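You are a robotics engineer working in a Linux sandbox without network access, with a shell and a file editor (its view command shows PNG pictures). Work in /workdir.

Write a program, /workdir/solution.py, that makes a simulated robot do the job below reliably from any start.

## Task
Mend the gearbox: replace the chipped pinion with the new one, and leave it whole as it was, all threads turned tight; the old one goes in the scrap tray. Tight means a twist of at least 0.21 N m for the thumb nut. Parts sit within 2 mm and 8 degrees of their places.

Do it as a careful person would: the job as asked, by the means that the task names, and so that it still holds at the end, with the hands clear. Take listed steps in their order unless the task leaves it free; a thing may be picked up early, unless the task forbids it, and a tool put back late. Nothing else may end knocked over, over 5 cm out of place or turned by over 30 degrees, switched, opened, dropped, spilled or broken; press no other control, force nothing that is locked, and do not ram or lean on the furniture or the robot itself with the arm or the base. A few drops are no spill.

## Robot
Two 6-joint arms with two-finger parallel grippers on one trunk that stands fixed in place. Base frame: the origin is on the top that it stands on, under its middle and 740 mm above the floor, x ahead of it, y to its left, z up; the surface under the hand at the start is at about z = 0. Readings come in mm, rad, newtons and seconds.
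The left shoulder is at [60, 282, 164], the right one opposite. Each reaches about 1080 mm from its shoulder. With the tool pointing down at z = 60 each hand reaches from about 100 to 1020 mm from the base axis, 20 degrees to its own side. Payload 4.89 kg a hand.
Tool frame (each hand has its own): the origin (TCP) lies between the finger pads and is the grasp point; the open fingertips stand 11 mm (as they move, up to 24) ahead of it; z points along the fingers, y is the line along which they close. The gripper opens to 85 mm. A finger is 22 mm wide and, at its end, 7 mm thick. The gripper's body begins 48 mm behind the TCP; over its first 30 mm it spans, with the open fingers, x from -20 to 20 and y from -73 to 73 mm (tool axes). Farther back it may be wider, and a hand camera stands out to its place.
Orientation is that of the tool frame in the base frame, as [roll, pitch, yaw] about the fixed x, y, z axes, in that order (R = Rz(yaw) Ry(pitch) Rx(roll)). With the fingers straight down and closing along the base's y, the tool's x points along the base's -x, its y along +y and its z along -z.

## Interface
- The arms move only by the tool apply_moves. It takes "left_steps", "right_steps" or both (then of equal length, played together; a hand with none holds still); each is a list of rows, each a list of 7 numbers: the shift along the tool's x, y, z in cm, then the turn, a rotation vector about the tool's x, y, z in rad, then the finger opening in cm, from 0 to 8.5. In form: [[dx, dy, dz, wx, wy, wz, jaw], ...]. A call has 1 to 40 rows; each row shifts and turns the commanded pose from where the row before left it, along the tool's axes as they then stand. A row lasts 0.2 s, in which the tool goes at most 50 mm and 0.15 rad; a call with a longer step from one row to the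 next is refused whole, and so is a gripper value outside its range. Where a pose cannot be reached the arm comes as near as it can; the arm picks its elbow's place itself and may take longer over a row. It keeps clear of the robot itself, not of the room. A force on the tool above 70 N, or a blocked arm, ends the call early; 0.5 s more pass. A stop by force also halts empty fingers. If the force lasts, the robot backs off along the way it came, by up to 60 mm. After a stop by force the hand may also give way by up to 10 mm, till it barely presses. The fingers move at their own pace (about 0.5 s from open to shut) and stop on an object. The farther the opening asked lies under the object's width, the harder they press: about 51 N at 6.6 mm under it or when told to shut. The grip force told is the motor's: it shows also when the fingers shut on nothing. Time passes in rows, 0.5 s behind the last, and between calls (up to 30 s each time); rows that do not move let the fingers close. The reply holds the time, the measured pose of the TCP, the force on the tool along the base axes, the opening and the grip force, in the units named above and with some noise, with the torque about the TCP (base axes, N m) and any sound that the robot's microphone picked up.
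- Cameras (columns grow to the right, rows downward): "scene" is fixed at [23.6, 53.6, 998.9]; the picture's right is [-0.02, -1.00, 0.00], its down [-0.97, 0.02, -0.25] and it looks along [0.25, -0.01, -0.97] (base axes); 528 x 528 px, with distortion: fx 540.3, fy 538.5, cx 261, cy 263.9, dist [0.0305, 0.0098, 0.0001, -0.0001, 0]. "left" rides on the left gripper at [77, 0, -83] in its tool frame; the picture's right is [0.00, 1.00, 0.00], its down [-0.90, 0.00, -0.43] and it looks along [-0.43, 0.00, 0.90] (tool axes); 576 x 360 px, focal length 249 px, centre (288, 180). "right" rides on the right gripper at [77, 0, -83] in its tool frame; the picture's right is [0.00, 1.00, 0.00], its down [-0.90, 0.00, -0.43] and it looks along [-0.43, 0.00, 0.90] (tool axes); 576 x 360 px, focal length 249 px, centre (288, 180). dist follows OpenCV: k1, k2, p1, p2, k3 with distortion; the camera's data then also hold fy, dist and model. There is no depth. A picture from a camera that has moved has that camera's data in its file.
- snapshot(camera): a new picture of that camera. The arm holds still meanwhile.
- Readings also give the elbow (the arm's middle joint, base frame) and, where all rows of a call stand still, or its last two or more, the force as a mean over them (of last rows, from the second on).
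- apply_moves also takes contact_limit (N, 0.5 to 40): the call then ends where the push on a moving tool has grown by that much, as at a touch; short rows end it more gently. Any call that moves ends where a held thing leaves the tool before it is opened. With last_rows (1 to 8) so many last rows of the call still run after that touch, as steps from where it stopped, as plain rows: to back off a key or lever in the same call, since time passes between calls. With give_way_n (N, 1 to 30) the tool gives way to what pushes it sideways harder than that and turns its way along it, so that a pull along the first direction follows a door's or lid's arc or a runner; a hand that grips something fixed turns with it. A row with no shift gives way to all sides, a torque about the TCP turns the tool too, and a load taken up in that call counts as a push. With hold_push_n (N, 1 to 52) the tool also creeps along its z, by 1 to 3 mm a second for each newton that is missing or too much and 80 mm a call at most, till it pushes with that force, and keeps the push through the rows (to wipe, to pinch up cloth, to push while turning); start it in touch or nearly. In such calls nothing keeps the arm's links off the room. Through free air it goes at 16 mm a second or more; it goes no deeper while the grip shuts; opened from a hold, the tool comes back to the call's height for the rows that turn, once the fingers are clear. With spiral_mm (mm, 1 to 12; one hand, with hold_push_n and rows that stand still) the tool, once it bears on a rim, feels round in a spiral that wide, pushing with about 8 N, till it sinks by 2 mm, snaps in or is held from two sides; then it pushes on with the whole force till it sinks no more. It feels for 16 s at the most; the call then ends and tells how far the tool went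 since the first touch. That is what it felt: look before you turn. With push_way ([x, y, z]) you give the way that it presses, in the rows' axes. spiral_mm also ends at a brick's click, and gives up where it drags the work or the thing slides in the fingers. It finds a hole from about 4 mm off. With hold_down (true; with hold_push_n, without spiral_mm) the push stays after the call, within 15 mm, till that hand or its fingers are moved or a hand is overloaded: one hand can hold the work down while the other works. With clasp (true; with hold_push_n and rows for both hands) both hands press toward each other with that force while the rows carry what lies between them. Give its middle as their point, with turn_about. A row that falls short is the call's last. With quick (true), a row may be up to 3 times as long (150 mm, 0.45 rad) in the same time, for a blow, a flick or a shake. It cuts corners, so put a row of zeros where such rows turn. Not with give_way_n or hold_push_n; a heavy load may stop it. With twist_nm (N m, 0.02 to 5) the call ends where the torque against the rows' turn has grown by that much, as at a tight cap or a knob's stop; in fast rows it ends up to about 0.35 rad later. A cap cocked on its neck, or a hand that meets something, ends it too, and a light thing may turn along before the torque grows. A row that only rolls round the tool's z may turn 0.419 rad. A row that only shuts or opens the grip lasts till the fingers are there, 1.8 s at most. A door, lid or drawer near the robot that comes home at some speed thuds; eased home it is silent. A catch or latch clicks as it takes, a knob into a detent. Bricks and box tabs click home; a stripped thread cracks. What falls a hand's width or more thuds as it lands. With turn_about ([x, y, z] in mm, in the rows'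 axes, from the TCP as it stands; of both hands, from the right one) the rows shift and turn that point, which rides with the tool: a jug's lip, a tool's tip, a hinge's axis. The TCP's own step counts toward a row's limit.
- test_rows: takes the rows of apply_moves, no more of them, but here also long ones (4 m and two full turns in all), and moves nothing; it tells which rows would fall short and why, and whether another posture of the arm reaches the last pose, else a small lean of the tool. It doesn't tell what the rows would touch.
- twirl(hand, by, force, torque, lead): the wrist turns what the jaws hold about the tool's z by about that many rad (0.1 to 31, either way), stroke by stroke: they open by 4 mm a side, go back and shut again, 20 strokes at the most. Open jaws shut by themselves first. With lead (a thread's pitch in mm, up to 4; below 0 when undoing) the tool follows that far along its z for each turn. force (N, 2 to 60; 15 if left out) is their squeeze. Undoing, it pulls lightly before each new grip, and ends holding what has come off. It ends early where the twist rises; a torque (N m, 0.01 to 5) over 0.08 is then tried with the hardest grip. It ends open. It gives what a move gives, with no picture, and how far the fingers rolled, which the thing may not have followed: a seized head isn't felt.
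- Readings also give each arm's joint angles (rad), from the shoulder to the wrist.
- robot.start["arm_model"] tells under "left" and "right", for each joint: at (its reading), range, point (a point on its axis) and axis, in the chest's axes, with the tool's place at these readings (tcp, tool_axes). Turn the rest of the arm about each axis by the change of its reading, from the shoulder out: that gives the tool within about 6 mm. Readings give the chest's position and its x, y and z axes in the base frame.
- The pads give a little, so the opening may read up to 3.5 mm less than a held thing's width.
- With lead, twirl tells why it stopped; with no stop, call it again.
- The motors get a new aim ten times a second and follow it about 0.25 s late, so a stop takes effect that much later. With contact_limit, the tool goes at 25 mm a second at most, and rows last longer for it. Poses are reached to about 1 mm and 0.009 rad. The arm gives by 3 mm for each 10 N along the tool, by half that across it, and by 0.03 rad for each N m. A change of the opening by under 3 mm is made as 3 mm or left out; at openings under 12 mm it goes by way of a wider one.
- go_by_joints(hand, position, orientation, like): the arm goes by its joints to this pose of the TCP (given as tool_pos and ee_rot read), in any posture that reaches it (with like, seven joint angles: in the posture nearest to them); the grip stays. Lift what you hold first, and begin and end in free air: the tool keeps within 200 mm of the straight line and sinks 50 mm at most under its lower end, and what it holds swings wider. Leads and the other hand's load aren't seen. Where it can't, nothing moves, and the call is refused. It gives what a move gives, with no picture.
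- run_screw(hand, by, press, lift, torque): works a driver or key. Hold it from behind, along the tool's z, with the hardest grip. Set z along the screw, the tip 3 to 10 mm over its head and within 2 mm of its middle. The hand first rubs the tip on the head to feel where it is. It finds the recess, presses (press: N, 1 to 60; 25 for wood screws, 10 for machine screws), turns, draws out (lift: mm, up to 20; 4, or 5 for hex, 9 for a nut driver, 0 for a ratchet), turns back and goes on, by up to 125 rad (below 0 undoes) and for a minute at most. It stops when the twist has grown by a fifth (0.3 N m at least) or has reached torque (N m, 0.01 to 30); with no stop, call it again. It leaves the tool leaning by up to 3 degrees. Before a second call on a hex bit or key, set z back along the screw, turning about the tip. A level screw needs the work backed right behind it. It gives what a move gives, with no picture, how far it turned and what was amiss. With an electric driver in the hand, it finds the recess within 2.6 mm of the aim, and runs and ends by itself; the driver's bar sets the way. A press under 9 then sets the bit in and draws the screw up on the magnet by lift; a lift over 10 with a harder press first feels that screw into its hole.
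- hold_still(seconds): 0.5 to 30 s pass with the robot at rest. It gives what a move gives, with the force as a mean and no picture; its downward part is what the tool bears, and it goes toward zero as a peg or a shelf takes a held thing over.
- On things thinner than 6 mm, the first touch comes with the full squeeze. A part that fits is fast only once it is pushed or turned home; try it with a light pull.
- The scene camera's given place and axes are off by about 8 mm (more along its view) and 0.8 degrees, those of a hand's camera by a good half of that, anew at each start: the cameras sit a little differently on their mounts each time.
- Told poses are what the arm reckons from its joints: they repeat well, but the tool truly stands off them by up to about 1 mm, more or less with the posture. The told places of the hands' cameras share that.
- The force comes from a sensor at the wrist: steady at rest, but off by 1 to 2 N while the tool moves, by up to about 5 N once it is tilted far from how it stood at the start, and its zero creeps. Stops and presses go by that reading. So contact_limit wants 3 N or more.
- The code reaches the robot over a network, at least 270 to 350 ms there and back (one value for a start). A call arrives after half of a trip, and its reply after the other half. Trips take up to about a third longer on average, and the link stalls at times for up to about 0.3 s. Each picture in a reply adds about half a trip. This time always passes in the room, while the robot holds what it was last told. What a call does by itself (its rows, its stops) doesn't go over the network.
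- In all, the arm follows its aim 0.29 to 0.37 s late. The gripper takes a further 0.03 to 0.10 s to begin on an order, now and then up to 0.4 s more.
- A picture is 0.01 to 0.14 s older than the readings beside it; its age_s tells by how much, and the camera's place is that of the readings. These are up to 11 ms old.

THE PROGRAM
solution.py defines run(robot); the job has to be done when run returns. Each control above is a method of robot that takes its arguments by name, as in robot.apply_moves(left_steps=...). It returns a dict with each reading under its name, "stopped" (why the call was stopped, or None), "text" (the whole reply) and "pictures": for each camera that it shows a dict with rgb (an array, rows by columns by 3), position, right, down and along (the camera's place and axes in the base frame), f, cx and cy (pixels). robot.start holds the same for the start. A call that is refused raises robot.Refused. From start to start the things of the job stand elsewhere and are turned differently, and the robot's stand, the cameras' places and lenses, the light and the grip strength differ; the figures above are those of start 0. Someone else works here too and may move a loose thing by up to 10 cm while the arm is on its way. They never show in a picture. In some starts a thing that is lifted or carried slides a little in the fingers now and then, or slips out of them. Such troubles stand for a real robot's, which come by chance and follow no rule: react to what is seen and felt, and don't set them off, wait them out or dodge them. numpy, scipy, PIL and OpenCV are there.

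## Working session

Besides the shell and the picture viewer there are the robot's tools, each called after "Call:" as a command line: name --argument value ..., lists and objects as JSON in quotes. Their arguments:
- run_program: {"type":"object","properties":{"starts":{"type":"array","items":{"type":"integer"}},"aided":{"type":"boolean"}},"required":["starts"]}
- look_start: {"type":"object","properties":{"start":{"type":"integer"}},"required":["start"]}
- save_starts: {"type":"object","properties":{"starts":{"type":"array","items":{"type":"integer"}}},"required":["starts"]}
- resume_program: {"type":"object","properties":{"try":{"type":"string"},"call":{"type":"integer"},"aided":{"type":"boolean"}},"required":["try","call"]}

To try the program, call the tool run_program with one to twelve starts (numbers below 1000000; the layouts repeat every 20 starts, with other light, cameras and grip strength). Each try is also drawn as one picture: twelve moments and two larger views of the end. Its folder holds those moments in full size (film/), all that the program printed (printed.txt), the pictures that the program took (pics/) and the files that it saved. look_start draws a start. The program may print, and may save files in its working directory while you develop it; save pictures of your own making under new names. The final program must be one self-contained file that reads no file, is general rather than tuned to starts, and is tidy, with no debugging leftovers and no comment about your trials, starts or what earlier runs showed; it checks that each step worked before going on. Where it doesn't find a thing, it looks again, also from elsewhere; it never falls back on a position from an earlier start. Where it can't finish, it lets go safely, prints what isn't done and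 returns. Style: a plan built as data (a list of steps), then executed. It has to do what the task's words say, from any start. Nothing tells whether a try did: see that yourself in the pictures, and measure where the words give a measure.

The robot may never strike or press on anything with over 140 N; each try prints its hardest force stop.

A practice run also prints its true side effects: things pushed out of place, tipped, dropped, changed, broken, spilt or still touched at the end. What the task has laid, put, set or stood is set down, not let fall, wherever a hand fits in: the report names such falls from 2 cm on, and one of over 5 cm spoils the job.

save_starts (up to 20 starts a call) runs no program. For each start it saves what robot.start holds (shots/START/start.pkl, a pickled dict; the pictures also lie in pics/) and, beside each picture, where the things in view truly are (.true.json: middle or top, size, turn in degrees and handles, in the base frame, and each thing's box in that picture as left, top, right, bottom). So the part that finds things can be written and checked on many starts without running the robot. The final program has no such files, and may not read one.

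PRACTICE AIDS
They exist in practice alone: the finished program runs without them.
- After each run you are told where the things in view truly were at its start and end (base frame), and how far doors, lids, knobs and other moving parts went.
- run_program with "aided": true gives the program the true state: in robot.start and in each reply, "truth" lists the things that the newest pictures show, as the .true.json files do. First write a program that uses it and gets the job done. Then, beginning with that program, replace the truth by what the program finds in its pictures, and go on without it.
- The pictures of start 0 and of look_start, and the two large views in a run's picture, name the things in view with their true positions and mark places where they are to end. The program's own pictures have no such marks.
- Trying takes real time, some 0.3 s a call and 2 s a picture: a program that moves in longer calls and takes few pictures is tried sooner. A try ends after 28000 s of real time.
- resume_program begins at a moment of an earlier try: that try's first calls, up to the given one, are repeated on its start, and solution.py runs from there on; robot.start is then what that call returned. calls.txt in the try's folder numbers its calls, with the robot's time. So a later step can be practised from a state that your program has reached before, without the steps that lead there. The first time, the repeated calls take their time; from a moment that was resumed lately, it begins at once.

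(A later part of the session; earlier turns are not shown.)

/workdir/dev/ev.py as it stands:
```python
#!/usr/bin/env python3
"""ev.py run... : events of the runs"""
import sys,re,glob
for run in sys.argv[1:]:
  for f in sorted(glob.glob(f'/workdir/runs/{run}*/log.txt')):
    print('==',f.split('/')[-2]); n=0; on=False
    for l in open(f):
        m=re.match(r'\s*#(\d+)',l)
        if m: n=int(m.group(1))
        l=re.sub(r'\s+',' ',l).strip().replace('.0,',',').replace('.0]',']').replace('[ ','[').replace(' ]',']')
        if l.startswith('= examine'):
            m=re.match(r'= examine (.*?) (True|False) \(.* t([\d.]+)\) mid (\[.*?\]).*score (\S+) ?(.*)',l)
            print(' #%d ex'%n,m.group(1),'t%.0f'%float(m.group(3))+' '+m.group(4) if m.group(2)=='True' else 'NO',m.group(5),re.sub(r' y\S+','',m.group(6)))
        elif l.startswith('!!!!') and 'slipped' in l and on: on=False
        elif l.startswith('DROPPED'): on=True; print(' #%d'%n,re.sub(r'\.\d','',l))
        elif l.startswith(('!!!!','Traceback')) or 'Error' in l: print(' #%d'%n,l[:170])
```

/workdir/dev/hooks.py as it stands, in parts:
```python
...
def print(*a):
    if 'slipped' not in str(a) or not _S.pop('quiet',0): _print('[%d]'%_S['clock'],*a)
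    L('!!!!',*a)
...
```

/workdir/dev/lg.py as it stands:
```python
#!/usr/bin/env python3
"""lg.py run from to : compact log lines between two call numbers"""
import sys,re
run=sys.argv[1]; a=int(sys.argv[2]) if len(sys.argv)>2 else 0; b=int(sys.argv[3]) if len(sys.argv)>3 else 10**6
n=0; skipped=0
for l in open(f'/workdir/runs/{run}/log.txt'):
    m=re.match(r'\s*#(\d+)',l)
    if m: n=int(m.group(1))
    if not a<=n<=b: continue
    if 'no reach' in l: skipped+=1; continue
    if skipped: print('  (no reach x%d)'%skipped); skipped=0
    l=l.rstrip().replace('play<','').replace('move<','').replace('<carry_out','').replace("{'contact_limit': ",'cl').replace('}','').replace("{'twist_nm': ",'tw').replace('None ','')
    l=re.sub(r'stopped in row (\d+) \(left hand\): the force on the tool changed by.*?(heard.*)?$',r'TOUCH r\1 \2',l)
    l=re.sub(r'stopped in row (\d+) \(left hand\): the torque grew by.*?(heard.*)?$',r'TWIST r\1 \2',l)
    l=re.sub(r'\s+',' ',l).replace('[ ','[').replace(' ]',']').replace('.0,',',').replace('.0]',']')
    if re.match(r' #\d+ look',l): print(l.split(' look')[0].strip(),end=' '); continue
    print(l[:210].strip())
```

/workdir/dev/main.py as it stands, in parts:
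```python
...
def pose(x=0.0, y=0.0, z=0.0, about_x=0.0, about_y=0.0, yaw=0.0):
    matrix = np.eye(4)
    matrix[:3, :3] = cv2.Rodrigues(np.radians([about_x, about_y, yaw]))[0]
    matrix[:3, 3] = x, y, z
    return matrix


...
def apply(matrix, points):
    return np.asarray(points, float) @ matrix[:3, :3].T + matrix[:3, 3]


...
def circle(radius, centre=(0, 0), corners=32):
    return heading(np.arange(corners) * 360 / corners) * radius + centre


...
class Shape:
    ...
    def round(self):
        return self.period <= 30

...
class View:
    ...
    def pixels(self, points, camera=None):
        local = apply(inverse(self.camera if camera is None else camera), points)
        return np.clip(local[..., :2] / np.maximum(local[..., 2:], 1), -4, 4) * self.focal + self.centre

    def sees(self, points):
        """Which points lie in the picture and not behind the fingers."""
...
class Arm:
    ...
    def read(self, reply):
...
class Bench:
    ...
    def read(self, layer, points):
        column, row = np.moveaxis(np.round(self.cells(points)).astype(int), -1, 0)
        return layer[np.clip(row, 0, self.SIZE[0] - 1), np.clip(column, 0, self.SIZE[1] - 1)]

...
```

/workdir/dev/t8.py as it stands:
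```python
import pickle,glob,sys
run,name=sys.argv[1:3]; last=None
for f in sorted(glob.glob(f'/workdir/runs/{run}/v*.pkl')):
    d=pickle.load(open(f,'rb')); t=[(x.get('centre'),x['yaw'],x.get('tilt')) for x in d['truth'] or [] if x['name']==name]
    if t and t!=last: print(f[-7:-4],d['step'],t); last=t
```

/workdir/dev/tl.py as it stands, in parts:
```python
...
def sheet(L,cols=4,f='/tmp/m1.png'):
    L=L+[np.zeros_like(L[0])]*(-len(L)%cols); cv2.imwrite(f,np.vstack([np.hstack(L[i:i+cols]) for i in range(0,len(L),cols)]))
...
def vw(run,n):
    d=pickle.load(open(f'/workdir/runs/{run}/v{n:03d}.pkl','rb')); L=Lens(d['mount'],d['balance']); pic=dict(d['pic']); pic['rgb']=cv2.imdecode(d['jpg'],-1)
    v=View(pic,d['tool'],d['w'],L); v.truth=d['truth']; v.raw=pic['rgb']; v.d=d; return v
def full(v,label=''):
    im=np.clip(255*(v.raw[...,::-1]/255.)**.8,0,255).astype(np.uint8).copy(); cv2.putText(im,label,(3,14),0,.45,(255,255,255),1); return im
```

Call:
run_program --starts '[1,3,4,5,6,8]' --aided true

```text
start 1: the program ran to its end; ended at 518 s after 226 calls; force stops 0; side effects: none; picture: runs/020_start1/film.png
truly, at the start (base frame, mm): ring gear middle [200.0, 120.0, 25.0], turned -90.0 degrees; sun gear middle [200.0, 120.0, 49.0], turned -90.0 degrees; pinion middle [172.0, -82.0, 14.0], turned 166.0 degrees; pinion middle [238.0, 120.0, 30.0], turned 10.0 degrees; pinion middle [181.0, 152.0, 30.0], turned 130.0 degrees; pin spider middle [209.0, 120.0, 54.0], turned -90.0 degrees; bearing bridge middle [200.0, 120.0, 71.0], turned -90.0 degrees; thumb nut middle [200.0, 215.0, 87.0], turned -90.0 degrees; thumb nut middle [200.0, 25.0, 87.0], turned -90.0 degrees; drive knob middle [200.0, 120.0, 94.0], turned -90.0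 degrees; chipped pinion middle [181.0, 88.0, 30.0], turned -110.0 degrees; scrap tray top [157.0, -209.0, 4.0], turned -125.0 degrees; shim carton middle [610.0, 450.0, 22.0], turned -96.0 degrees; seal carton middle [610.0, 565.0, 26.0], turned -91.0 degrees; bearing carton middle [610.0, 680.0, 30.0], turned -86.0 degrees; gearbox leaflet middle [471.0, 142.0, 133.0], turned -92.0 degrees
truly, at the end (base frame, mm): ring gear middle [200.0, 120.0, 25.0], turned -90.0 degrees; sun gear middle [200.0, 120.0, 49.0], turned -90.0 degrees; pinion middle [169.0, -83.0, 14.0], turned 160.0 degrees; pinion middle [238.0, 120.0, 30.0], turned 10.0 degrees; pinion middle [181.0, 152.0, 30.0], turned 130.0 degrees; pin spider middle [209.0, 120.0, 54.0], turned -90.0 degrees; bearing bridge middle [275.0, 364.0, 5.0], turned -21.0 degrees; thumb nut middle [385.0, 480.0, 11.0], turned -151.0 degrees; thumb nut middle [340.0, -179.0, 11.0], turned -49.0 degrees; drive knob middle [264.0, -121.0, 14.0], turned 16.0 degrees; chipped pinion middle [181.0, 88.0, 30.0], turned -110.0 degrees; scrap tray top [154.0, -214.0, 4.0], turned -126.0 degrees; gearbox leaflet middle [488.0, 137.0, 133.0], turned -97.0 degrees; shim carton middle [610.0, 450.0, 22.0], turned -96.0 degrees; seal carton middle [610.0, 565.0, 26.0], turned -91.0 degrees
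[455] Could not lift the bridge off: the hand does not get at the bridge.
[482] Could not lift the bridge off: the hand does not get at the bridge.
[509] Could not lift the bridge off: the hand does not get at the bridge.
[517] Not done: lift the bridge off; find the pins; lift the spider off; find the chipped pinion; put the chipped pinion in the scrap tray; put the new pinion in; put the spider back; put the bridge back; screw the left nut on; turn the left nut tight; screw the right nut on; turn the right nut tight; put the knob back; press the knob home; take the hand away.

start 3: the program ran to its end; ended at 323 s after 109 calls; force stops 0; side effects: none; picture: runs/020_start3/film.png
truly, at the start (base frame, mm): ring gear middle [300.0, 120.0, 25.0], turned -90.0 degrees; sun gear middle [300.0, 120.0, 49.0], turned -90.0 degrees; pinion middle [206.0, -92.0, 14.0], turned 23.0 degrees; pinion middle [338.0, 120.0, 30.0], turned 10.0 degrees; pinion middle [281.0, 152.0, 30.0], turned 130.0 degrees; pin spider middle [309.0, 120.0, 54.0], turned -90.0 degrees; bearing bridge middle [300.0, 120.0, 71.0], turned -90.0 degrees; thumb nut middle [300.0, 215.0, 87.0], turned -90.0 degrees; thumb nut middle [300.0, 25.0, 87.0], turned -90.0 degrees; drive knob middle [300.0, 120.0, 94.0], turned -90.0 degrees; chipped pinion middle [281.0, 87.0, 30.0], turned -110.0 degrees; scrap tray top [336.0, -195.0, 4.0], turned -39.0 degrees; gearbox leaflet middle [552.0, 24.0, 133.0], turned -93.0 degrees; circlip carton middle [710.0, -210.0, 30.0], turned -86.0 degrees; scrap tray middle [336.0, -195.0, 15.0], turned -39.0 degrees; grease carton middle [710.0, -325.0, 26.0], turned -91.0 degrees
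truly, at the end (base frame, mm): ring gear middle [300.0, 120.0, 25.0], turned -90.0 degrees; sun gear middle [300.0, 120.0, 49.0], turned -91.0 degrees; pinion middle [206.0, -92.0, 14.0], turned 23.0 degrees; pinion middle [338.0, 120.0, 30.0], turned 10.0 degrees; pinion middle [281.0, 152.0, 30.0], turned 130.0 degrees; pin spider middle [309.0, 120.0, 54.0], turned -90.0 degrees; bearing bridge middle [300.0, 120.0, 71.0], turned -90.0 degrees; thumb nut middle [412.0, -176.0, 15.0], turned 78.0 degrees; drive knob middle [385.0, 330.0, 14.0], turned -90.0 degrees; chipped pinion middle [281.0, 87.0, 30.0], turned -110.0 degrees; scrap tray top [335.0, -197.0, 4.0], turned -40.0 degrees; scrap tray middle [335.0, -197.0, 15.0], turned -40.0 degrees; gearbox leaflet middle [552.0, 24.0, 133.0], turned -93.0 degrees; circlip carton middle [710.0, -210.0, 30.0], turned -86.0 degrees; grease carton middle [710.0, -325.0, 26.0], turned -91.0 degrees
[266] Could not undo the right nut: the hand does not get at the right nut.
[291] Could not undo the right nut: the hand does not get at the right nut.
[316] Could not undo the right nut: the hand does not get at the right nut.
[323] Not done: undo the right nut; lift the bridge off; find the pins; lift the spider off; find the chipped pinion; put the chipped pinion in the scrap tray; put the new pinion in; put the spider back; put the bridge back; screw the left nut on; turn the left nut tight; screw the right nut on; turn the right nut tight; put the knob back; press the knob home; take the hand away.

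start 4: the program ran to its end; ended at 1116 s after 484 calls; force stops 0; side effects: none; picture: runs/020_start4/film.png
truly, at the start (base frame, mm): ring gear middle [300.0, 120.0, 25.0], turned -90.0 degrees; sun gear middle [300.0, 120.0, 49.0], turned -90.0 degrees; pinion middle [225.0, -59.0, 14.0], turned 123.0 degrees; pinion middle [338.0, 120.0, 30.0], turned 10.0 degrees; pinion middle [281.0, 152.0, 30.0], turned 130.0 degrees; pin spider middle [309.0, 120.0, 54.0], turned -90.0 degrees; bearing bridge middle [300.0, 120.0, 71.0], turned -90.0 degrees; thumb nut middle [300.0, 215.0, 87.0], turned -90.0 degrees; thumb nut middle [300.0, 25.0, 87.0], turned -90.0 degrees; drive knob middle [300.0, 120.0, 94.0], turned -90.0 degrees; chipped pinion middle [281.0, 88.0, 30.0], turned -110.0 degrees; scrap tray top [271.0, -173.0, 4.0], turned 86.0 degrees; gearbox leaflet middle [611.0, 109.0, 133.0], turned -103.0 degrees; circlip carton middle [710.0, -210.0, 30.0], turned -86.0 degrees; shim carton middle [710.0, 450.0, 22.0], turned -96.0 degrees; grease carton middle [710.0, -325.0, 26.0], turned -91.0 degrees
truly, at the end (base frame, mm): ring gear middle [300.0, 120.0, 25.0], turned -90.0 degrees; sun gear middle [300.0, 120.0, 49.0], turned -88.0 degrees; pinion middle [225.0, -59.0, 14.0], turned 123.0 degrees; pinion middle [337.0, 120.0, 30.0], turned 10.0 degrees; pinion middle [281.0, 152.0, 30.0], turned 130.0 degrees; pin spider middle [380.0, 540.0, 10.0], turned -90.0 degrees; bearing bridge middle [490.0, 420.0, 5.0], turned -90.0 degrees; thumb nut middle [400.0, 421.0, 11.0], turned -149.0 degrees; thumb nut middle [386.0, -75.0, 11.0], turned -150.0 degrees; drive knob middle [346.0, 278.0, 14.0], turned -91.0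 degrees; chipped pinion middle [283.0, -85.0, 14.0], turned -142.0 degrees; scrap tray top [271.0, -173.0, 4.0], turned 86.0 degrees
[610] Could not put the chipped pinion in the scrap tray: the chipped pinion is not to be seen.
[941] Could not put the chipped pinion in the scrap tray: the chipped pinion is not to be seen.
[1103] Could not put the chipped pinion in the scrap tray: the tray is not to be seen.
[1115] Not done: put the chipped pinion in the scrap tray; put the new pinion in; put the spider back; put the bridge back; screw the left nut on; turn the left nut tight; screw the right nut on; turn the right nut tight; put the knob back; press the knob home; take the hand away.

start 5: the program ran to its end; ended at 1098 s after 502 calls; force stops 0; side effects: none; picture: runs/020_start5/film.png
truly, at the start (base frame, mm): ring gear middle [300.0, 120.0, 25.0], turned -90.0 degrees; sun gear middle [300.0, 120.0, 49.0], turned -90.0 degrees; pinion middle [338.0, 120.0, 30.0], turned 10.0 degrees; pinion middle [281.0, 152.0, 30.0], turned 130.0 degrees; pin spider middle [309.0, 120.0, 54.0], turned -90.0 degrees; bearing bridge middle [300.0, 120.0, 71.0], turned -90.0 degrees; thumb nut middle [300.0, 215.0, 87.0], turned -90.0 degrees; thumb nut middle [300.0, 25.0, 87.0], turned -90.0 degrees; drive knob middle [300.0, 120.0, 94.0], turned -90.0 degrees; chipped pinion middle [281.0, 88.0, 30.0], turned -110.0 degrees; gearbox leaflet middle [566.0, 124.0, 133.0], turned -87.0 degrees; circlip carton middle [710.0, -210.0, 30.0], turned -86.0 degrees
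truly, at the end (base frame, mm): ring gear middle [300.0, 120.0, 25.0], turned -90.0 degrees; sun gear middle [300.0, 120.0, 49.0], turned -90.0 degrees; pinion middle [219.0, -68.0, 14.0], turned -150.0 degrees; pinion middle [337.0, 120.0, 30.0], turned 10.0 degrees; pinion middle [281.0, 152.0, 30.0], turned 130.0 degrees; pin spider middle [309.0, 120.0, 54.0], turned -90.0 degrees; bearing bridge middle [300.0, 120.0, 71.0], turned -90.0 degrees; thumb nut middle [300.0, 215.0, 87.0], turned -90.0 degrees; thumb nut middle [300.0, 25.0, 87.0], turned -90.0 degrees; drive knob middle [369.0, -90.0, 14.0], turned -69.0 degrees; chipped pinion middle [281.0, 88.0, 30.0], turned -110.0 degrees; scrap tray top [211.0, -214.0, 4.0], turned -86.0 degrees; scrap tray middle [211.0, -214.0, 15.0], turned -86.0 degrees; gearbox leaflet middle [566.0, 124.0, 133.0], turned -87.0 degrees; circlip carton middle [710.0, -210.0, 30.0], turned -86.0 degrees; grease carton middle [710.0, -325.0, 26.0], turned -91.0 degrees
[411] Could not pull the knob off: the knob does not stand ready.
[753] Could not pull the knob off: the knob does not stand ready.
[1094] Could not pull the knob off: the knob does not stand ready.
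[1098] Not done: pull the knob off; undo the left nut; undo the right nut; lift the bridge off; find the pins; lift the spider off; find the chipped pinion; put the chipped pinion in the scrap tray; put the new pinion in; put the spider back; put the bridge back; screw the left nut on; turn the left nut tight; screw the right nut on; turn the right nut tight; put the knob back; press the knob home; take the hand away.

start 6: the program ran to its end; ended at 1560 s after 689 calls; force stops 0; side effects: none; picture: runs/020_start6/film.png
truly, at the start (base frame, mm): ring gear middle [300.0, 120.0, 25.0], turned -90.0 degrees; sun gear middle [300.0, 120.0, 49.0], turned -90.0 degrees; pinion middle [213.0, -76.0, 14.0], turned -125.0 degrees; pinion middle [338.0, 120.0, 30.0], turned 10.0 degrees; pinion middle [281.0, 152.0, 30.0], turned 130.0 degrees; pin spider middle [309.0, 120.0, 54.0], turned -90.0 degrees; bearing bridge middle [300.0, 120.0, 71.0], turned -90.0 degrees; thumb nut middle [300.0, 215.0, 87.0], turned -90.0 degrees; thumb nut middle [300.0, 25.0, 87.0], turned -90.0 degrees; drive knob middle [300.0, 120.0, 94.0], turned -90.0 degrees; chipped pinion middle [281.0, 87.0, 30.0], turned -110.0 degrees; scrap tray top [323.0, -125.0, 4.0], turned -97.0 degrees; gearbox leaflet middle [531.0, 79.0, 133.0], turned -90.0 degrees; shim carton middle [710.0, 450.0, 22.0], turned -96.0 degrees; circlip carton middle [710.0, -210.0, 30.0], turned -86.0 degrees; seal carton middle [710.0, 565.0, 26.0], turned -91.0 degrees
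truly, at the end (base frame, mm): ring gear middle [300.0, 120.0, 25.0], turned -90.0 degrees; sun gear middle [300.0, 120.0, 49.0], turned -91.0 degrees; pinion middle [281.0, 88.0, 30.0], turned -68.0 degrees; pinion middle [338.0, 120.0, 30.0], turned 10.0 degrees; pinion middle [281.0, 152.0, 30.0], turned 130.0 degrees; pin spider middle [310.0, 120.0, 54.0], turned -90.0 degrees; bearing bridge middle [299.0, 120.0, 71.0], turned -90.0 degrees; thumb nut middle [385.0, 510.0, 11.0], turned 155.0 degrees; thumb nut middle [176.0, -165.0, 11.0], turned -118.0 degrees; drive knob middle [402.0, 420.0, 14.0], turned -89.0 degrees; chipped pinion middle [323.0, -124.0, 18.0], turned -160.0 degrees; scrap tray top [323.0, -125.0, 4.0], turned -97.0 degrees; seal carton middle [710.0, 565.0, 26.0], turned -91.0 degrees; shim carton middle [710.0, 450.0, 22.0], turned -96.0 degrees; bearing carton middle [710.0, 680.0, 30.0], turned -86.0 degrees
[868] Could not screw the left nut on: the left nut does not stand ready.
[1214] Could not screw the left nut on: the left nut does not stand ready.
[1556] Could not screw the left nut on: the left nut does not stand ready.
[1559] Not done: screw the left nut on; turn the left nut tight; screw the right nut on; turn the right nut tight; put the knob back; press the knob home; take the hand away.

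start 8: the program ran to its end; ended at 1990 s after 868 calls; force stops 0; side effects: none; picture: runs/020_start8/film.png
truly, at the start (base frame, mm): ring gear middle [250.0, 70.0, 25.0], turned -90.0 degrees; sun gear middle [250.0, 70.0, 49.0], turned -90.0 degrees; pinion middle [145.0, -109.0, 14.0], turned 61.0 degrees; pinion middle [288.0, 70.0, 30.0], turned 10.0 degrees; pinion middle [231.0, 102.0, 30.0], turned 130.0 degrees; pin spider middle [259.0, 70.0, 54.0], turned -90.0 degrees; bearing bridge middle [250.0, 70.0, 71.0], turned -90.0 degrees; thumb nut middle [250.0, 165.0, 87.0], turned -90.0 degrees; thumb nut middle [250.0, -25.0, 87.0], turned -90.0 degrees; drive knob middle [250.0, 70.0, 94.0], turned -90.0 degrees; chipped pinion middle [231.0, 37.0, 30.0], turned -110.0 degrees; scrap tray top [260.0, -220.0, 4.0], turned -175.0 degrees; gearbox leaflet middle [484.0, 33.0, 133.0], turned -83.0 degrees; circlip carton middle [660.0, -260.0, 30.0], turned -86.0 degrees; shim carton middle [660.0, 400.0, 22.0], turned -96.0 degrees; grease carton middle [660.0, -375.0, 26.0], turned -91.0 degrees
truly, at the end (base frame, mm): 
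[246] Could not undo the right nut: the hand does not get at the right nut.
[979] Could not screw the left nut on: the left nut does not stand ready.
[1315] Could not screw the left nut on: the left nut does not stand ready.
[1652] Could not screw the left nut on: the left nut does not stand ready.
[1986] Could not screw the left nut on: the left nut does not stand ready.
[1989] Not done: screw the left nut on; turn the left nut tight; screw the right nut on; turn the right nut tight; put the knob back; press the knob home; take the hand away.
```

```bash
cd /workdir/dev; ./ev.py 020 | awk '/^==/{c=0} {c++; if(c<=19) print}' | cut -c1-130
```

```text
== 020_start1
 #25 DROPPED knob (249 -11 145 y0 t24)
 #36 ex knob NO 0.4 TRUE [270, -163, 16] t47
 #48 ex knob t46 [270.3 -163.3 16.2] 0.95 TRUE [270, -163, 16] t47
 #67 ex knob t0 [265.2 -120.3 14.] 0.99 TRUE [265, -120, 14] t0
 #114 DROPPED right nut (309 -134 75 y98 t28)
 #125 ex right nut t90 [336.4 -124.5 15.5] 0.83 TRUE [336, -124, 15] t90
 #144 ex right nut t0 [343. -182.2 10.5] 0.98 TRUE [343, -182, 11] t0
 #165 DROPPED bridge (284 365 105 y-16 t1)
 #176 ex bridge t0 [275.3 364. 5.] 0.97 TRUE [275, 364, 5] t0
 #184 !!!! Could not lift the bridge off: the hand does not get at the bridge.
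 #196 ex bridge t0 [275.4 363.9 5.] 0.95 TRUE [275, 364, 5] t0
 #204 !!!! Could not lift the bridge off: the hand does not get at the bridge.
 #216 ex bridge t0 [275.4 364. 5.] 0.96 TRUE [275, 364, 5] t0
 #224 !!!! Could not lift the bridge off: the hand does not get at the bridge.
 #226 !!!! Not done: lift the bridge off; find the pins; lift the spider off; find the chipped pinion; put the chipped pinion in t
== 020_start3
 #62 DROPPED right nut (298 -17 133 y108 t0)
 #73 ex right nut NO 0.36 TRUE [412, -176, 15] t90
 #85 ex right nut t90 [412.6 -175.9 15.4] 0.86 TRUE [412, -176, 15] t90
 #85 !!!! Could not undo the right nut: the hand does not get at the right nut.
 #96 ex right nut t90 [412.6 -175.9 15.4] 0.84 TRUE [412, -176, 15] t90
 #96 !!!! Could not undo the right nut: the hand does not get at the right nut.
 #107 ex right nut t89 [412.6 -175.9 15.7] 0.83 TRUE [412, -176, 15] t90
 #107 !!!! Could not undo the right nut: the hand does not get at the right nut.
 #109 !!!! Not done: undo the right nut; lift the bridge off; find the pins; lift the spider off; find the chipped pinion; put the
== 020_start4
 #102 DROPPED chipped pinion (275 -86 93 y23 t1)
 #116 ex chipped pinion NO 0.38 TRUE [283, -85, 14] t0
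 #128 ex chipped pinion NO 0.28 TRUE [283, -85, 14] t0
 #137 ex chipped pinion NO 0.29 TRUE [283, -85, 14] t0
 #149 ex chipped pinion NO 0.28 TRUE [283, -85, 14] t0
 #161 ex chipped pinion NO 0.31 TRUE [283, -85, 14] t0
 #173 ex chipped pinion NO 0.35 TRUE [283, -85, 14] t0
 #182 ex chipped pinion NO 0.45 TRUE [283, -85, 14] t0
 #203 ex chipped pinion NO 0.22 TRUE [283, -85, 14] t0
 #217 ex chipped pinion NO 0.4 TRUE [283, -85, 14] t0
 #217 !!!! Could not put the chipped pinion in the scrap tray: the chipped pinion is not to be seen.
 #231 ex chipped pinion NO 0.43 TRUE [283, -85, 14] t0
 #243 ex chipped pinion NO 0.29 TRUE [283, -85, 14] t0
 #252 ex chipped pinion NO 0.28 TRUE [283, -85, 14] t0
 #264 ex chipped pinion NO 0.32 TRUE [283, -85, 14] t0
 #276 ex chipped pinion NO 0.31 TRUE [283, -85, 14] t0
 #288 ex chipped pinion NO 0.3 TRUE [283, -85, 14] t0
 #297 ex chipped pinion NO 0.4 TRUE [283, -85, 14] t0
== 020_start5
 #25 DROPPED knob (310 36 140 y0 t30)
 #36 ex knob NO 0.34 TRUE [412, 29, 21] t156
 #48 ex knob t157 [412. 29.1 20.8] 0.92 TRUE [412, 29, 21] t156
 #67 ex knob t179 [368.6 -90.2 14.1] 0.94 
 #86 ex knob t179 [371.2 -91. 14.1] 0.95 TRUE [371, -91, 14] t180
 #105 ex knob t178 [370.6 -89.9 14.4] 0.94 TRUE [371, -90, 14] t180
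 #124 ex knob t178 [370.9 -89.4 14.1] 0.94 TRUE [371, -89, 14] t180
 #143 ex knob t179 [370.1 -89.9 14.1] 0.95 
 #162 ex knob t178 [370.3 -90.8 14.1] 0.95 TRUE [370, -91, 14] t180
 #181 ex knob t178 [370.2 -89.9 14.3] 0.92 TRUE [370, -90, 14] t180
 #191 !!!! Could not pull the knob off: the knob does not stand ready.
 #202 ex knob t178 [370.2 -90.6 14.1] 0.96 
 #221 ex knob t178 [370.5 -88.5 14.2] 0.94 TRUE [370, -89, 14] t180
 #240 ex knob t179 [370.4 -89.1 14.4] 0.94 TRUE [370, -89, 14] t180
 #259 ex knob t178 [370.1 -89. 14.1] 0.94 TRUE [370, -89, 14] t180
 #278 ex knob t178 [370.4 -90. 14.4] 0.96 TRUE [370, -90, 14] t180
 #297 ex knob t179 [369.9 -89. 14.1] 0.93 TRUE [370, -89, 14] t180
 #316 ex knob t178 [370.6 -90.3 14.5] 0.94 TRUE [370, -91, 14] t180
== 020_start6
 #25 DROPPED knob (394 391 77 y-0 t20)
 #36 ex knob t46 [361.7 400.6 16.6] 0.92 TRUE [362, 401, 16] t47
 #59 ex knob t0 [400. 419.8 14.] 0.96 TRUE [401, 420, 14] t0
 #147 DROPPED chipped pinion (322 -124 96 y2 t2)
 #200 DROPPED left nut (356 296 104 y124 t46)
 #212 ex left nut t178 [308.5 373.3 10.2] 0.89 
 #254 ex left nut t179 [383.6 509.6 10.6] 0.97 TRUE [384, 510, 11] t180
 #273 ex left nut t180 [385.2 509.6 10.7] 0.91 TRUE [386, 510, 11] t180
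 #292 ex left nut t180 [385.2 509.8 11.1] 0.91 TRUE [386, 510, 11] t180
 #311 ex left nut t180 [384.2 510.7 10.4] 0.94 TRUE [385, 511, 11] t180
 #330 ex left nut t179 [384.3 509.7 11.] 0.92 TRUE [385, 510, 11] t180
 #349 ex left nut t179 [384.9 510.9 10.6] 0.97 TRUE [386, 511, 11] t180
 #368 ex left nut t180 [384.6 510.1 10.6] 0.93 
 #378 !!!! Could not screw the left nut on: the left nut does not stand ready.
 #389 ex left nut t179 [385.3 510.3 10.9] 0.94 TRUE [386, 510, 11] t180
 #408 ex left nut t180 [384.9 510.7 10.9] 0.91 TRUE [386, 511, 11] t180
 #427 ex left nut t180 [385. 509.5 10.8] 0.94 TRUE [386, 510, 11] t180
 #446 ex left nut t180 [384.5 510.1 11.] 0.93 TRUE [385, 510, 11] t180
== 020_start8
 #62 DROPPED right nut (242 -71 138 y99 t11)
 #73 ex right nut t90 [230.4 -73.1 15.8] 0.88 TRUE [230, -73, 15] t90
 #73 !!!! Could not undo the right nut: the hand does not get at the right nut.
 #84 ex right nut t92 [230.6 -73.3 16.] 0.9 TRUE [230, -73, 15] t90
 #103 ex right nut t90 [224.4 -114.7 15.6] 0.9 TRUE [224, -115, 15] t90
 #124 ex right nut t0 [221.1 -107.4 10.5] 0.97 TRUE [221, -107, 11] t0
 #212 DROPPED bridge (370 386 127 y-17 t5)
 #223 ex bridge t0 [363.3 392.1 5.] 0.92 TRUE [363, 393, 5] t0
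 #247 ex left nut NO None TRUE [585, 572, 11] t180
 #259 ex left nut NO 0.32 TRUE [585, 572, 11] t180
 #268 ex left nut NO 0.35 TRUE [585, 572, 11] t180
 #280 ex left nut t180 [585.4 571.5 10.5] 0.88 TRUE [585, 572, 11] t180
 #299 ex left nut t180 [520.5 585.4 10.2] 0.9 
 #318 ex left nut t179 [520.6 584.6 10.6] 0.91 TRUE [520, 585, 11] t180
 #337 ex left nut t179 [521.3 584.8 10.6] 0.88 
 #356 ex left nut t180 [520.6 584.8 10.4] 0.9 TRUE [520, 585, 11] t180
 #375 ex left nut t180 [521.4 584.9 10.6] 0.89 
 #394 ex left nut t179 [520.1 584.5 10.5] 0.89 TRUE [520, 585, 11] t180
```

```bash
cd /workdir/dev; python3 - <<'E'
exec(open('tl.py').read())
L=[]
for run,n in [('020_start3',85),('020_start3',82),('020_start4',116),('020_start4',113),('020_start8',73),('020_start1',176)]:
    L.append(full(vw(run,n),f'{run} {n}'))
sheet(L,2)
E
python3 t8.py 020_start1 'gearbox leaflet'; python3 t8.py 020_start1 'scrap tray'; grep -n "no reach" ../runs/020_start1/log.txt | head -12; sed -n 177,184p ../runs/020_start1/calls.txt | cut -c1-400
```

```text
003 find the gearbox [([471.0, 142.0, 133.0], -92.0, 0)]
170 lift the bridge off [([488.0, 137.0, 133.0], -97.0, 0)]
003 find the gearbox [(None, -125.0, None)]
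007 find the gearbox [(None, -125.0, None), ([157.0, -209.0, 15.0], -125.0, 0)]
030 pull the knob off [(None, -126.0, None), ([154.0, -214.0, 15.0], -126.0, 0)]
094 undo the left nut [(None, -126.0, None)]
102 undo the right nut [(None, -126.0, None), ([154.0, -214.0, 15.0], -126.0, 0)]
170 lift the bridge off [(None, -126.0, None)]
180:  #177 no reach (275.3 364.0 24.5 y-21.4 t0.0)
181:  #178 no reach (275.3 364.0 24.5 y158.6 t0.0)
182:  #179 no reach (275.3 364.0 25.3 y158.6 t0.0)
183:  #180 no reach (275.3 364.0 25.3 y-21.4 t0.0)
184:  #181 no reach (252.1 373.1 25.3 y158.6 t0.0)
185:  #182 no reach (252.1 373.1 25.3 y-21.4 t0.0)
186:  #183 no reach (298.6 354.9 25.3 y158.6 t0.0)
187:  #184 no reach (298.6 354.9 25.3 y-21.4 t0.0)
191:  #187 no reach (275.3 364.0 212.7 y-97.6 t0.0)
199:  #197 no reach (275.4 363.9 24.5 y-21.5 t0.0)
200:  #198 no reach (275.4 363.9 24.5 y158.5 t0.0)
201:  #199 no reach (275.4 363.9 25.3 y158.5 t0.0)
177 457.9 s test_rows
178 458.3 s test_rows
179 458.7 s test_rows
180 459.1 s test_rows
181 459.5 s test_rows
182 459.8 s test_rows
183 460.2 s test_rows
184 460.6 s test_rows
```

View /tmp/m1.png

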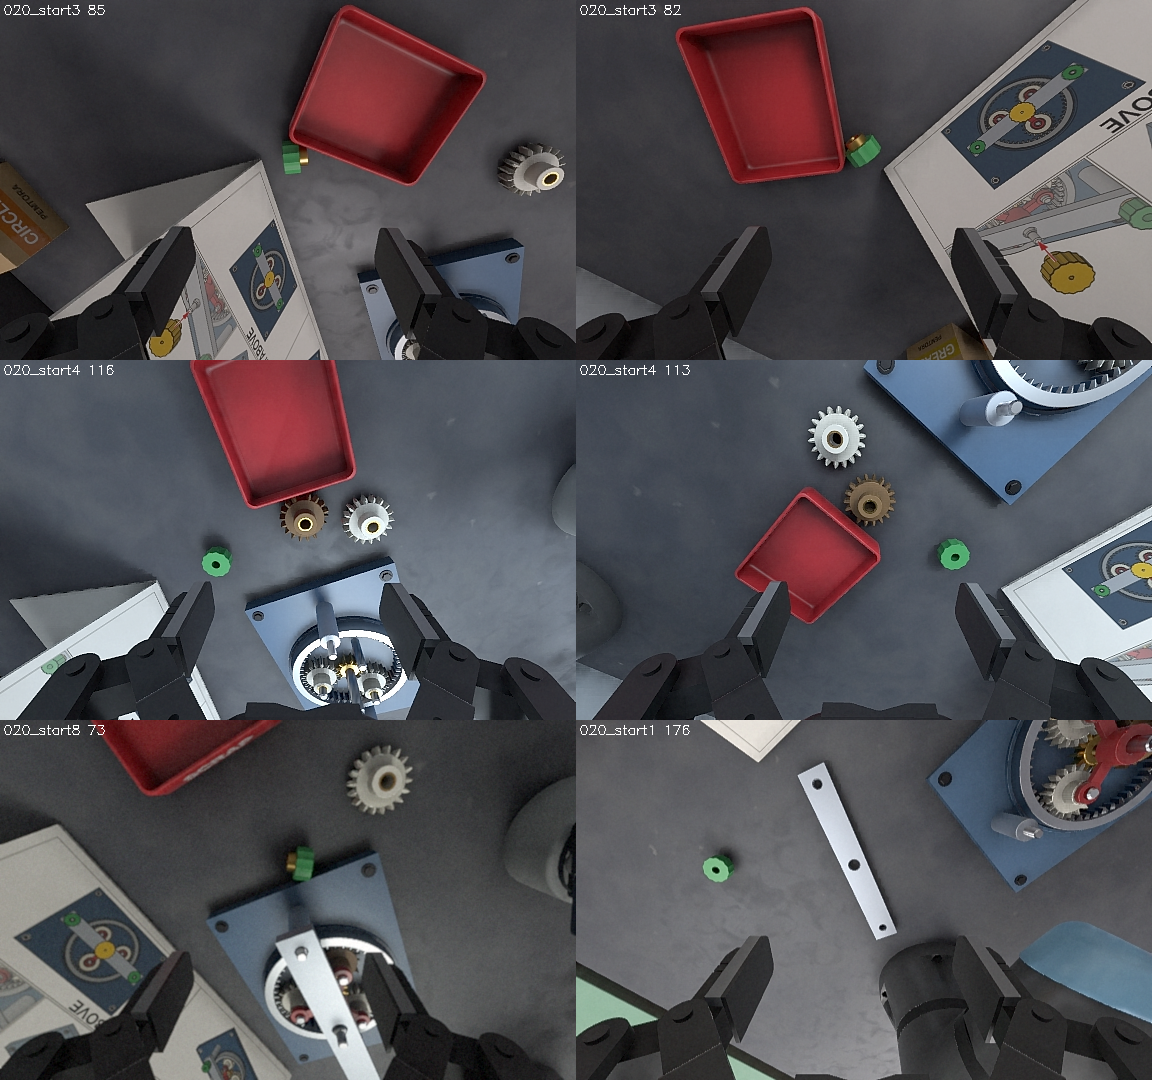

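```bash
cd /workdir/dev; python3 - <<'E'
exec(open('tl.py').read())
run='020_start1'
ns=sorted(int(f[-7:-4]) for f in glob.glob(f'/workdir/runs/{run}/v*.pkl'))
L=[]
for n in ns:
    v=vw(run,n)
    if n>176: break
    # front corners of the leaflet as first seen
    names=[t['name'] for t in v.truth or []]
    t=[t for t in v.truth or [] if 'leaflet' in t['name']]
    if n==3: print(t)
print(ns)
for n in [7,30,48,61,64,67,102,119,125,138,144,170]:
    if n in ns:
        v=vw(run,n); im=full(v,str(n))
        for x in range(300,461,20):
            uv=v.pixels(np.array([[x,y,0] for y in range(-100,400,20)]))
            for u in uv[v.sees(np.array([[x,y,0.] for y in range(-100,400,20)]))]: cv2.circle(im,tuple(np.round(u).astype(int)),1,(0,255,255) if x!=360 else (0,0,255),-1)
        L.append(cv2.resize(im,None,fx=.8,fy=.8,interpolation=cv2.INTER_AREA))
sheet(L,3)
E
./lg.py 020_start1 48 66 | cut -c1-150; ./lg.py 020_start1 125 140 | cut -c1-150
```

```text
[{'name': 'gearbox leaflet', 'centre': [471.0, 142.0, 133.0], 'size': [420.0, 193.0, 265.0], 'yaw': -92.0, 'tilt': 0, 'foot_top_z': [0.0, 265.0]}]
[3, 5, 7, 10, 12, 14, 16, 20, 30, 33, 36, 39, 42, 45, 48, 53, 56, 61, 64, 67, 70, 73, 76, 79, 83, 94, 97, 102, 119, 122, 125, 130, 133, 138, 141, 144, 147, 150, 153, 156, 160, 170, 173, 176, 190, 193, 196, 210, 213, 216]
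#48 = examine knob True (271.1 -153.2 6.6 y-3.5 t46.2) mid [270.3 -163.3 16.2] score 0.95 TRUE [270, -163, 16] y12.0 t47
#50 t116 _move n25 (271.7 -180.3 61.7 y-106.5 t27.2) F [0.7 0.7 -0.4] T0.03 w54.4 g0
#51 t119 _move n10 cl5 (270.7 -172.9 30.8 y-106.5 t27.2) F [0.7 0.5 -0.5] T0.04 w54.4 g0
#52 t121 seize<g n1 (270.6 -173.1 31.0 y-106.8 t27.2) F [0.4 0.4 -0.2] T0.01 w41.8 g44
#53 = seize knob (271.1 -153.3 6.6 y-4.4 t46.2) mid [270.2 -163.4 16.2] grasp (-6.8 -0.1 -30.7 y104.5 t20.1) score [0.78] TRUE [270, -163, 16] y12.0 t
#55 t125 _move n12 (266.8 -116.5 69.3 y-108.8 t20.2) F [-0.3 -0.6 -0.2] T0.03 w41.8 g43
#56 = track_held knob (264.9 -120.1 37.8 y-2.9 t1.2) mid [265. -120.4 51.8] grasp (-7.1 -0.3 -30.9 y106.1 t21.1) score 0.84 TRUE [265, -120, 52] y18.0
#57 t130 set_down<park n15 cl3 (267.0 -116.5 31.8 y-110.6 t21.2) F [-0.1 -0.8 0.2] T0.04 w41.8 g44 TOUCH r13
#58 t132 release<set_down n5 (266.3 -115.5 63.4 y-110.6 t21.2) F [-0.4 -0.7 -0.2] T0.03 w54.4 g0
#60 t135 look_from<look_at n11 (265.4 -121.8 149.6 y-175.6 t0.6) F [0.6 -0.2 -0.4] T0.00 w85.3 g0
#61 #63 t140 look_from<look_at n17 (265.5 -120.6 150.1 y-56.2 t0.4) F [-0.1 -0.1 -0.3] T-0.02 w85.3 g0
#64 #66 t146 look_from<look_at n18 (265.6 -120.3 149.9 y64.5 t0.2) F [-0.1 -0.1 -0.3] T-0.01 w85.3 g0
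#125 = examine right nut True (326.1 -126.5 15.4 y13.1 t89.5) mid [336.4 -124.5 15.5] score 0.83 TRUE [336, -124, 15] y-80.0 t90
#127 t362 _move n35 (345.3 -123.2 60.2 y-169.0 t9.9) F [-0.2 0. -0.4] T0.02 w42.8 g0
#128 t365 _move n10 cl5 (342.0 -124.6 28.9 y-169.0 t9.9) F [-0.2 0. -0.6] T0.02 w42.8 g0
#129 t366 seize<g n1 (342.1 -124.7 29.2 y-169.0 t9.9) F [-0.3 -0. -0.2] T0.02 w29.5 g44
#130 = seize right nut (326.4 -126.5 15.4 y12.0 t89.5) mid [336.8 -124.7 15.5] grasp (13.2 -0.6 -16.3 y179.1 t79.8) score [0.94] TRUE [336, -125, 15] 
#132 t372 _move n19 (337.6 -187.8 59.7 y-107.0 t62.0) F [0.7 1.2 -1.7] T-0.03 w29.5 g44
#133 = track_held right nut (338.9 -182.0 41.5 y71.4 t19.5) mid [340.2 -178.7 51.4] grasp (13.2 -0.9 -13.8 y177.5 t81.5) score 0.59 TRUE [341, -177, 5
#134 t376 set_down<park n15 cl3 (338.8 -186.3 22.3 y-105.3 t63.2) F [0.9 0.9 -0.7] T0.00 w29.5 g44 TOUCH r12
#135 t378 release<set_down n5 (338.6 -186.1 54.3 y-105.3 t63.2) F [0.6 1.3 -1.9] T-0.07 w42.5 g0
#137 t382 look_from<look_at n16 (341.0 -177.5 145.5 y-173.1 t0.3) F [-0.2 -0.1 -0.9] T-0.01 w85.3 g0
#138 #140 t388 look_from<look_at n18 (341.0 -177.1 145.4 y-53.1 t0.2) F [-0.5 0.1 -0.6] T-0.01 w85.3 g0
```

View /tmp/m1.png

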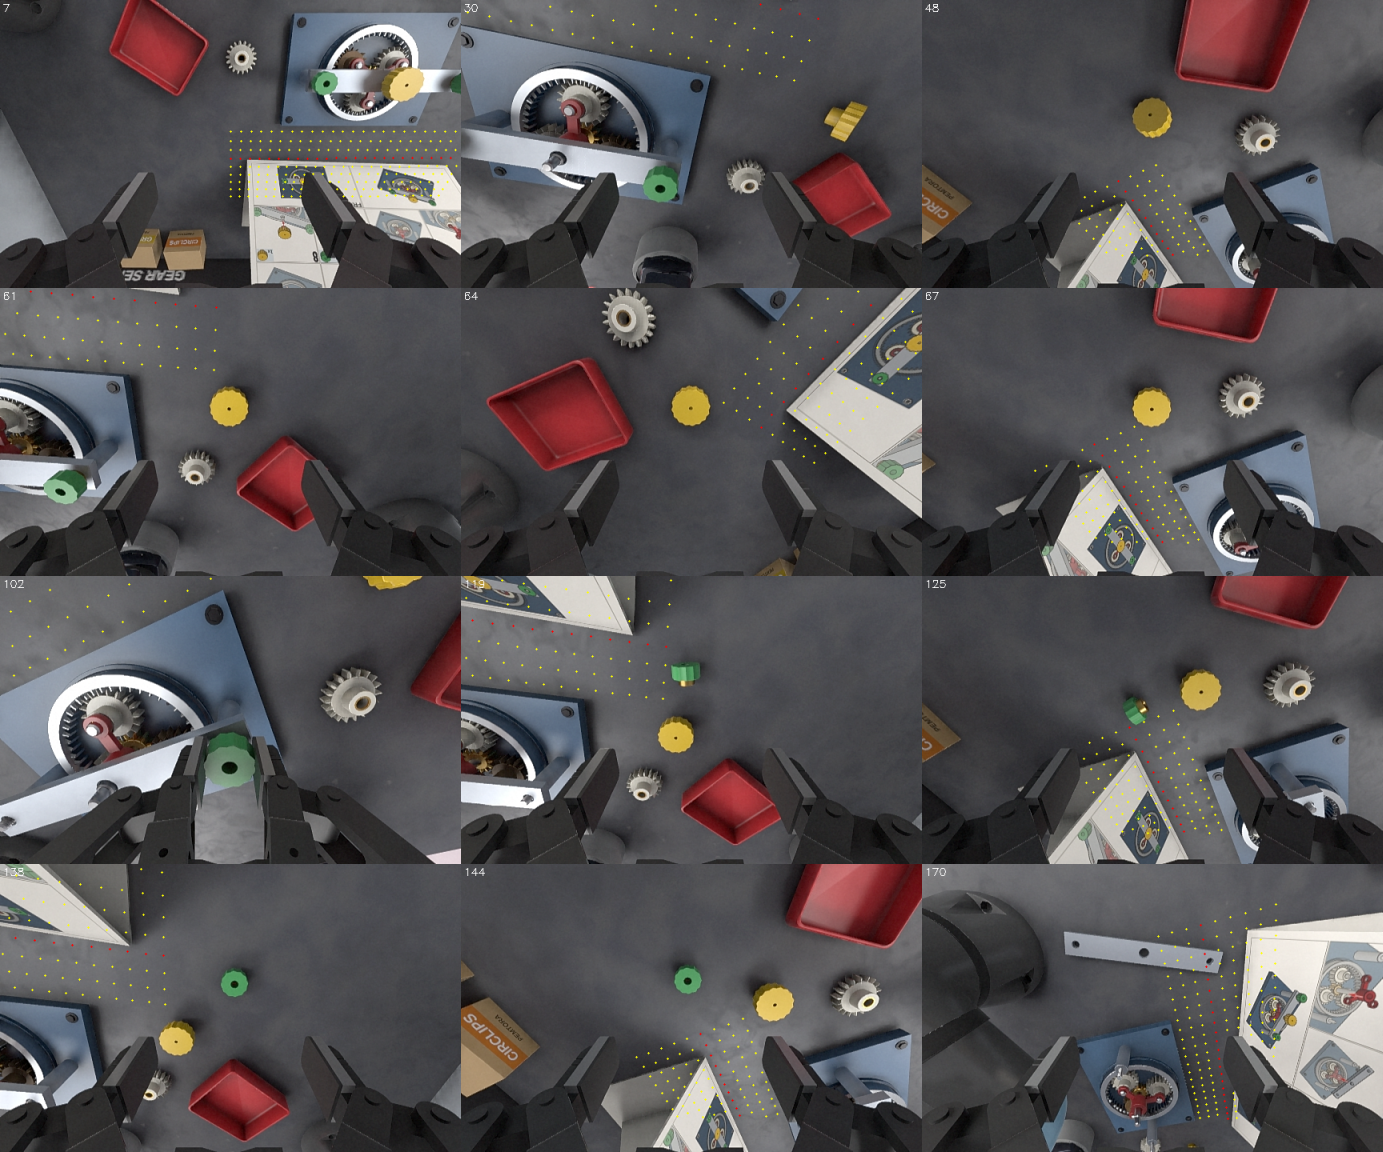

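```bash
cd /workdir/dev; python3 - <<'E'
exec(open('tl.py').read())
run='020_start1'
L=[]
for n in [16,33,45,64,76,79,122,141,147,153,156,160]:
    v=vw(run,n); im=full(v,str(n))
    for (c,yaw),col in zip([((471,142),-92),((488,137),-97)],[(0,255,0),(0,0,255)]):
        P=apply(pose(*c,yaw=yaw),np.array([[x,-96.5,0] for x in range(-210,211,10)]))
        for u in v.pixels(P)[v.sees(P)]: cv2.circle(im,tuple(np.round(u).astype(int)),1,col,-1)
    L.append(cv2.resize(im,None,fx=.8,fy=.8,interpolation=cv2.INTER_AREA))
sheet(L,3)
E
```

```text
(no output)
```

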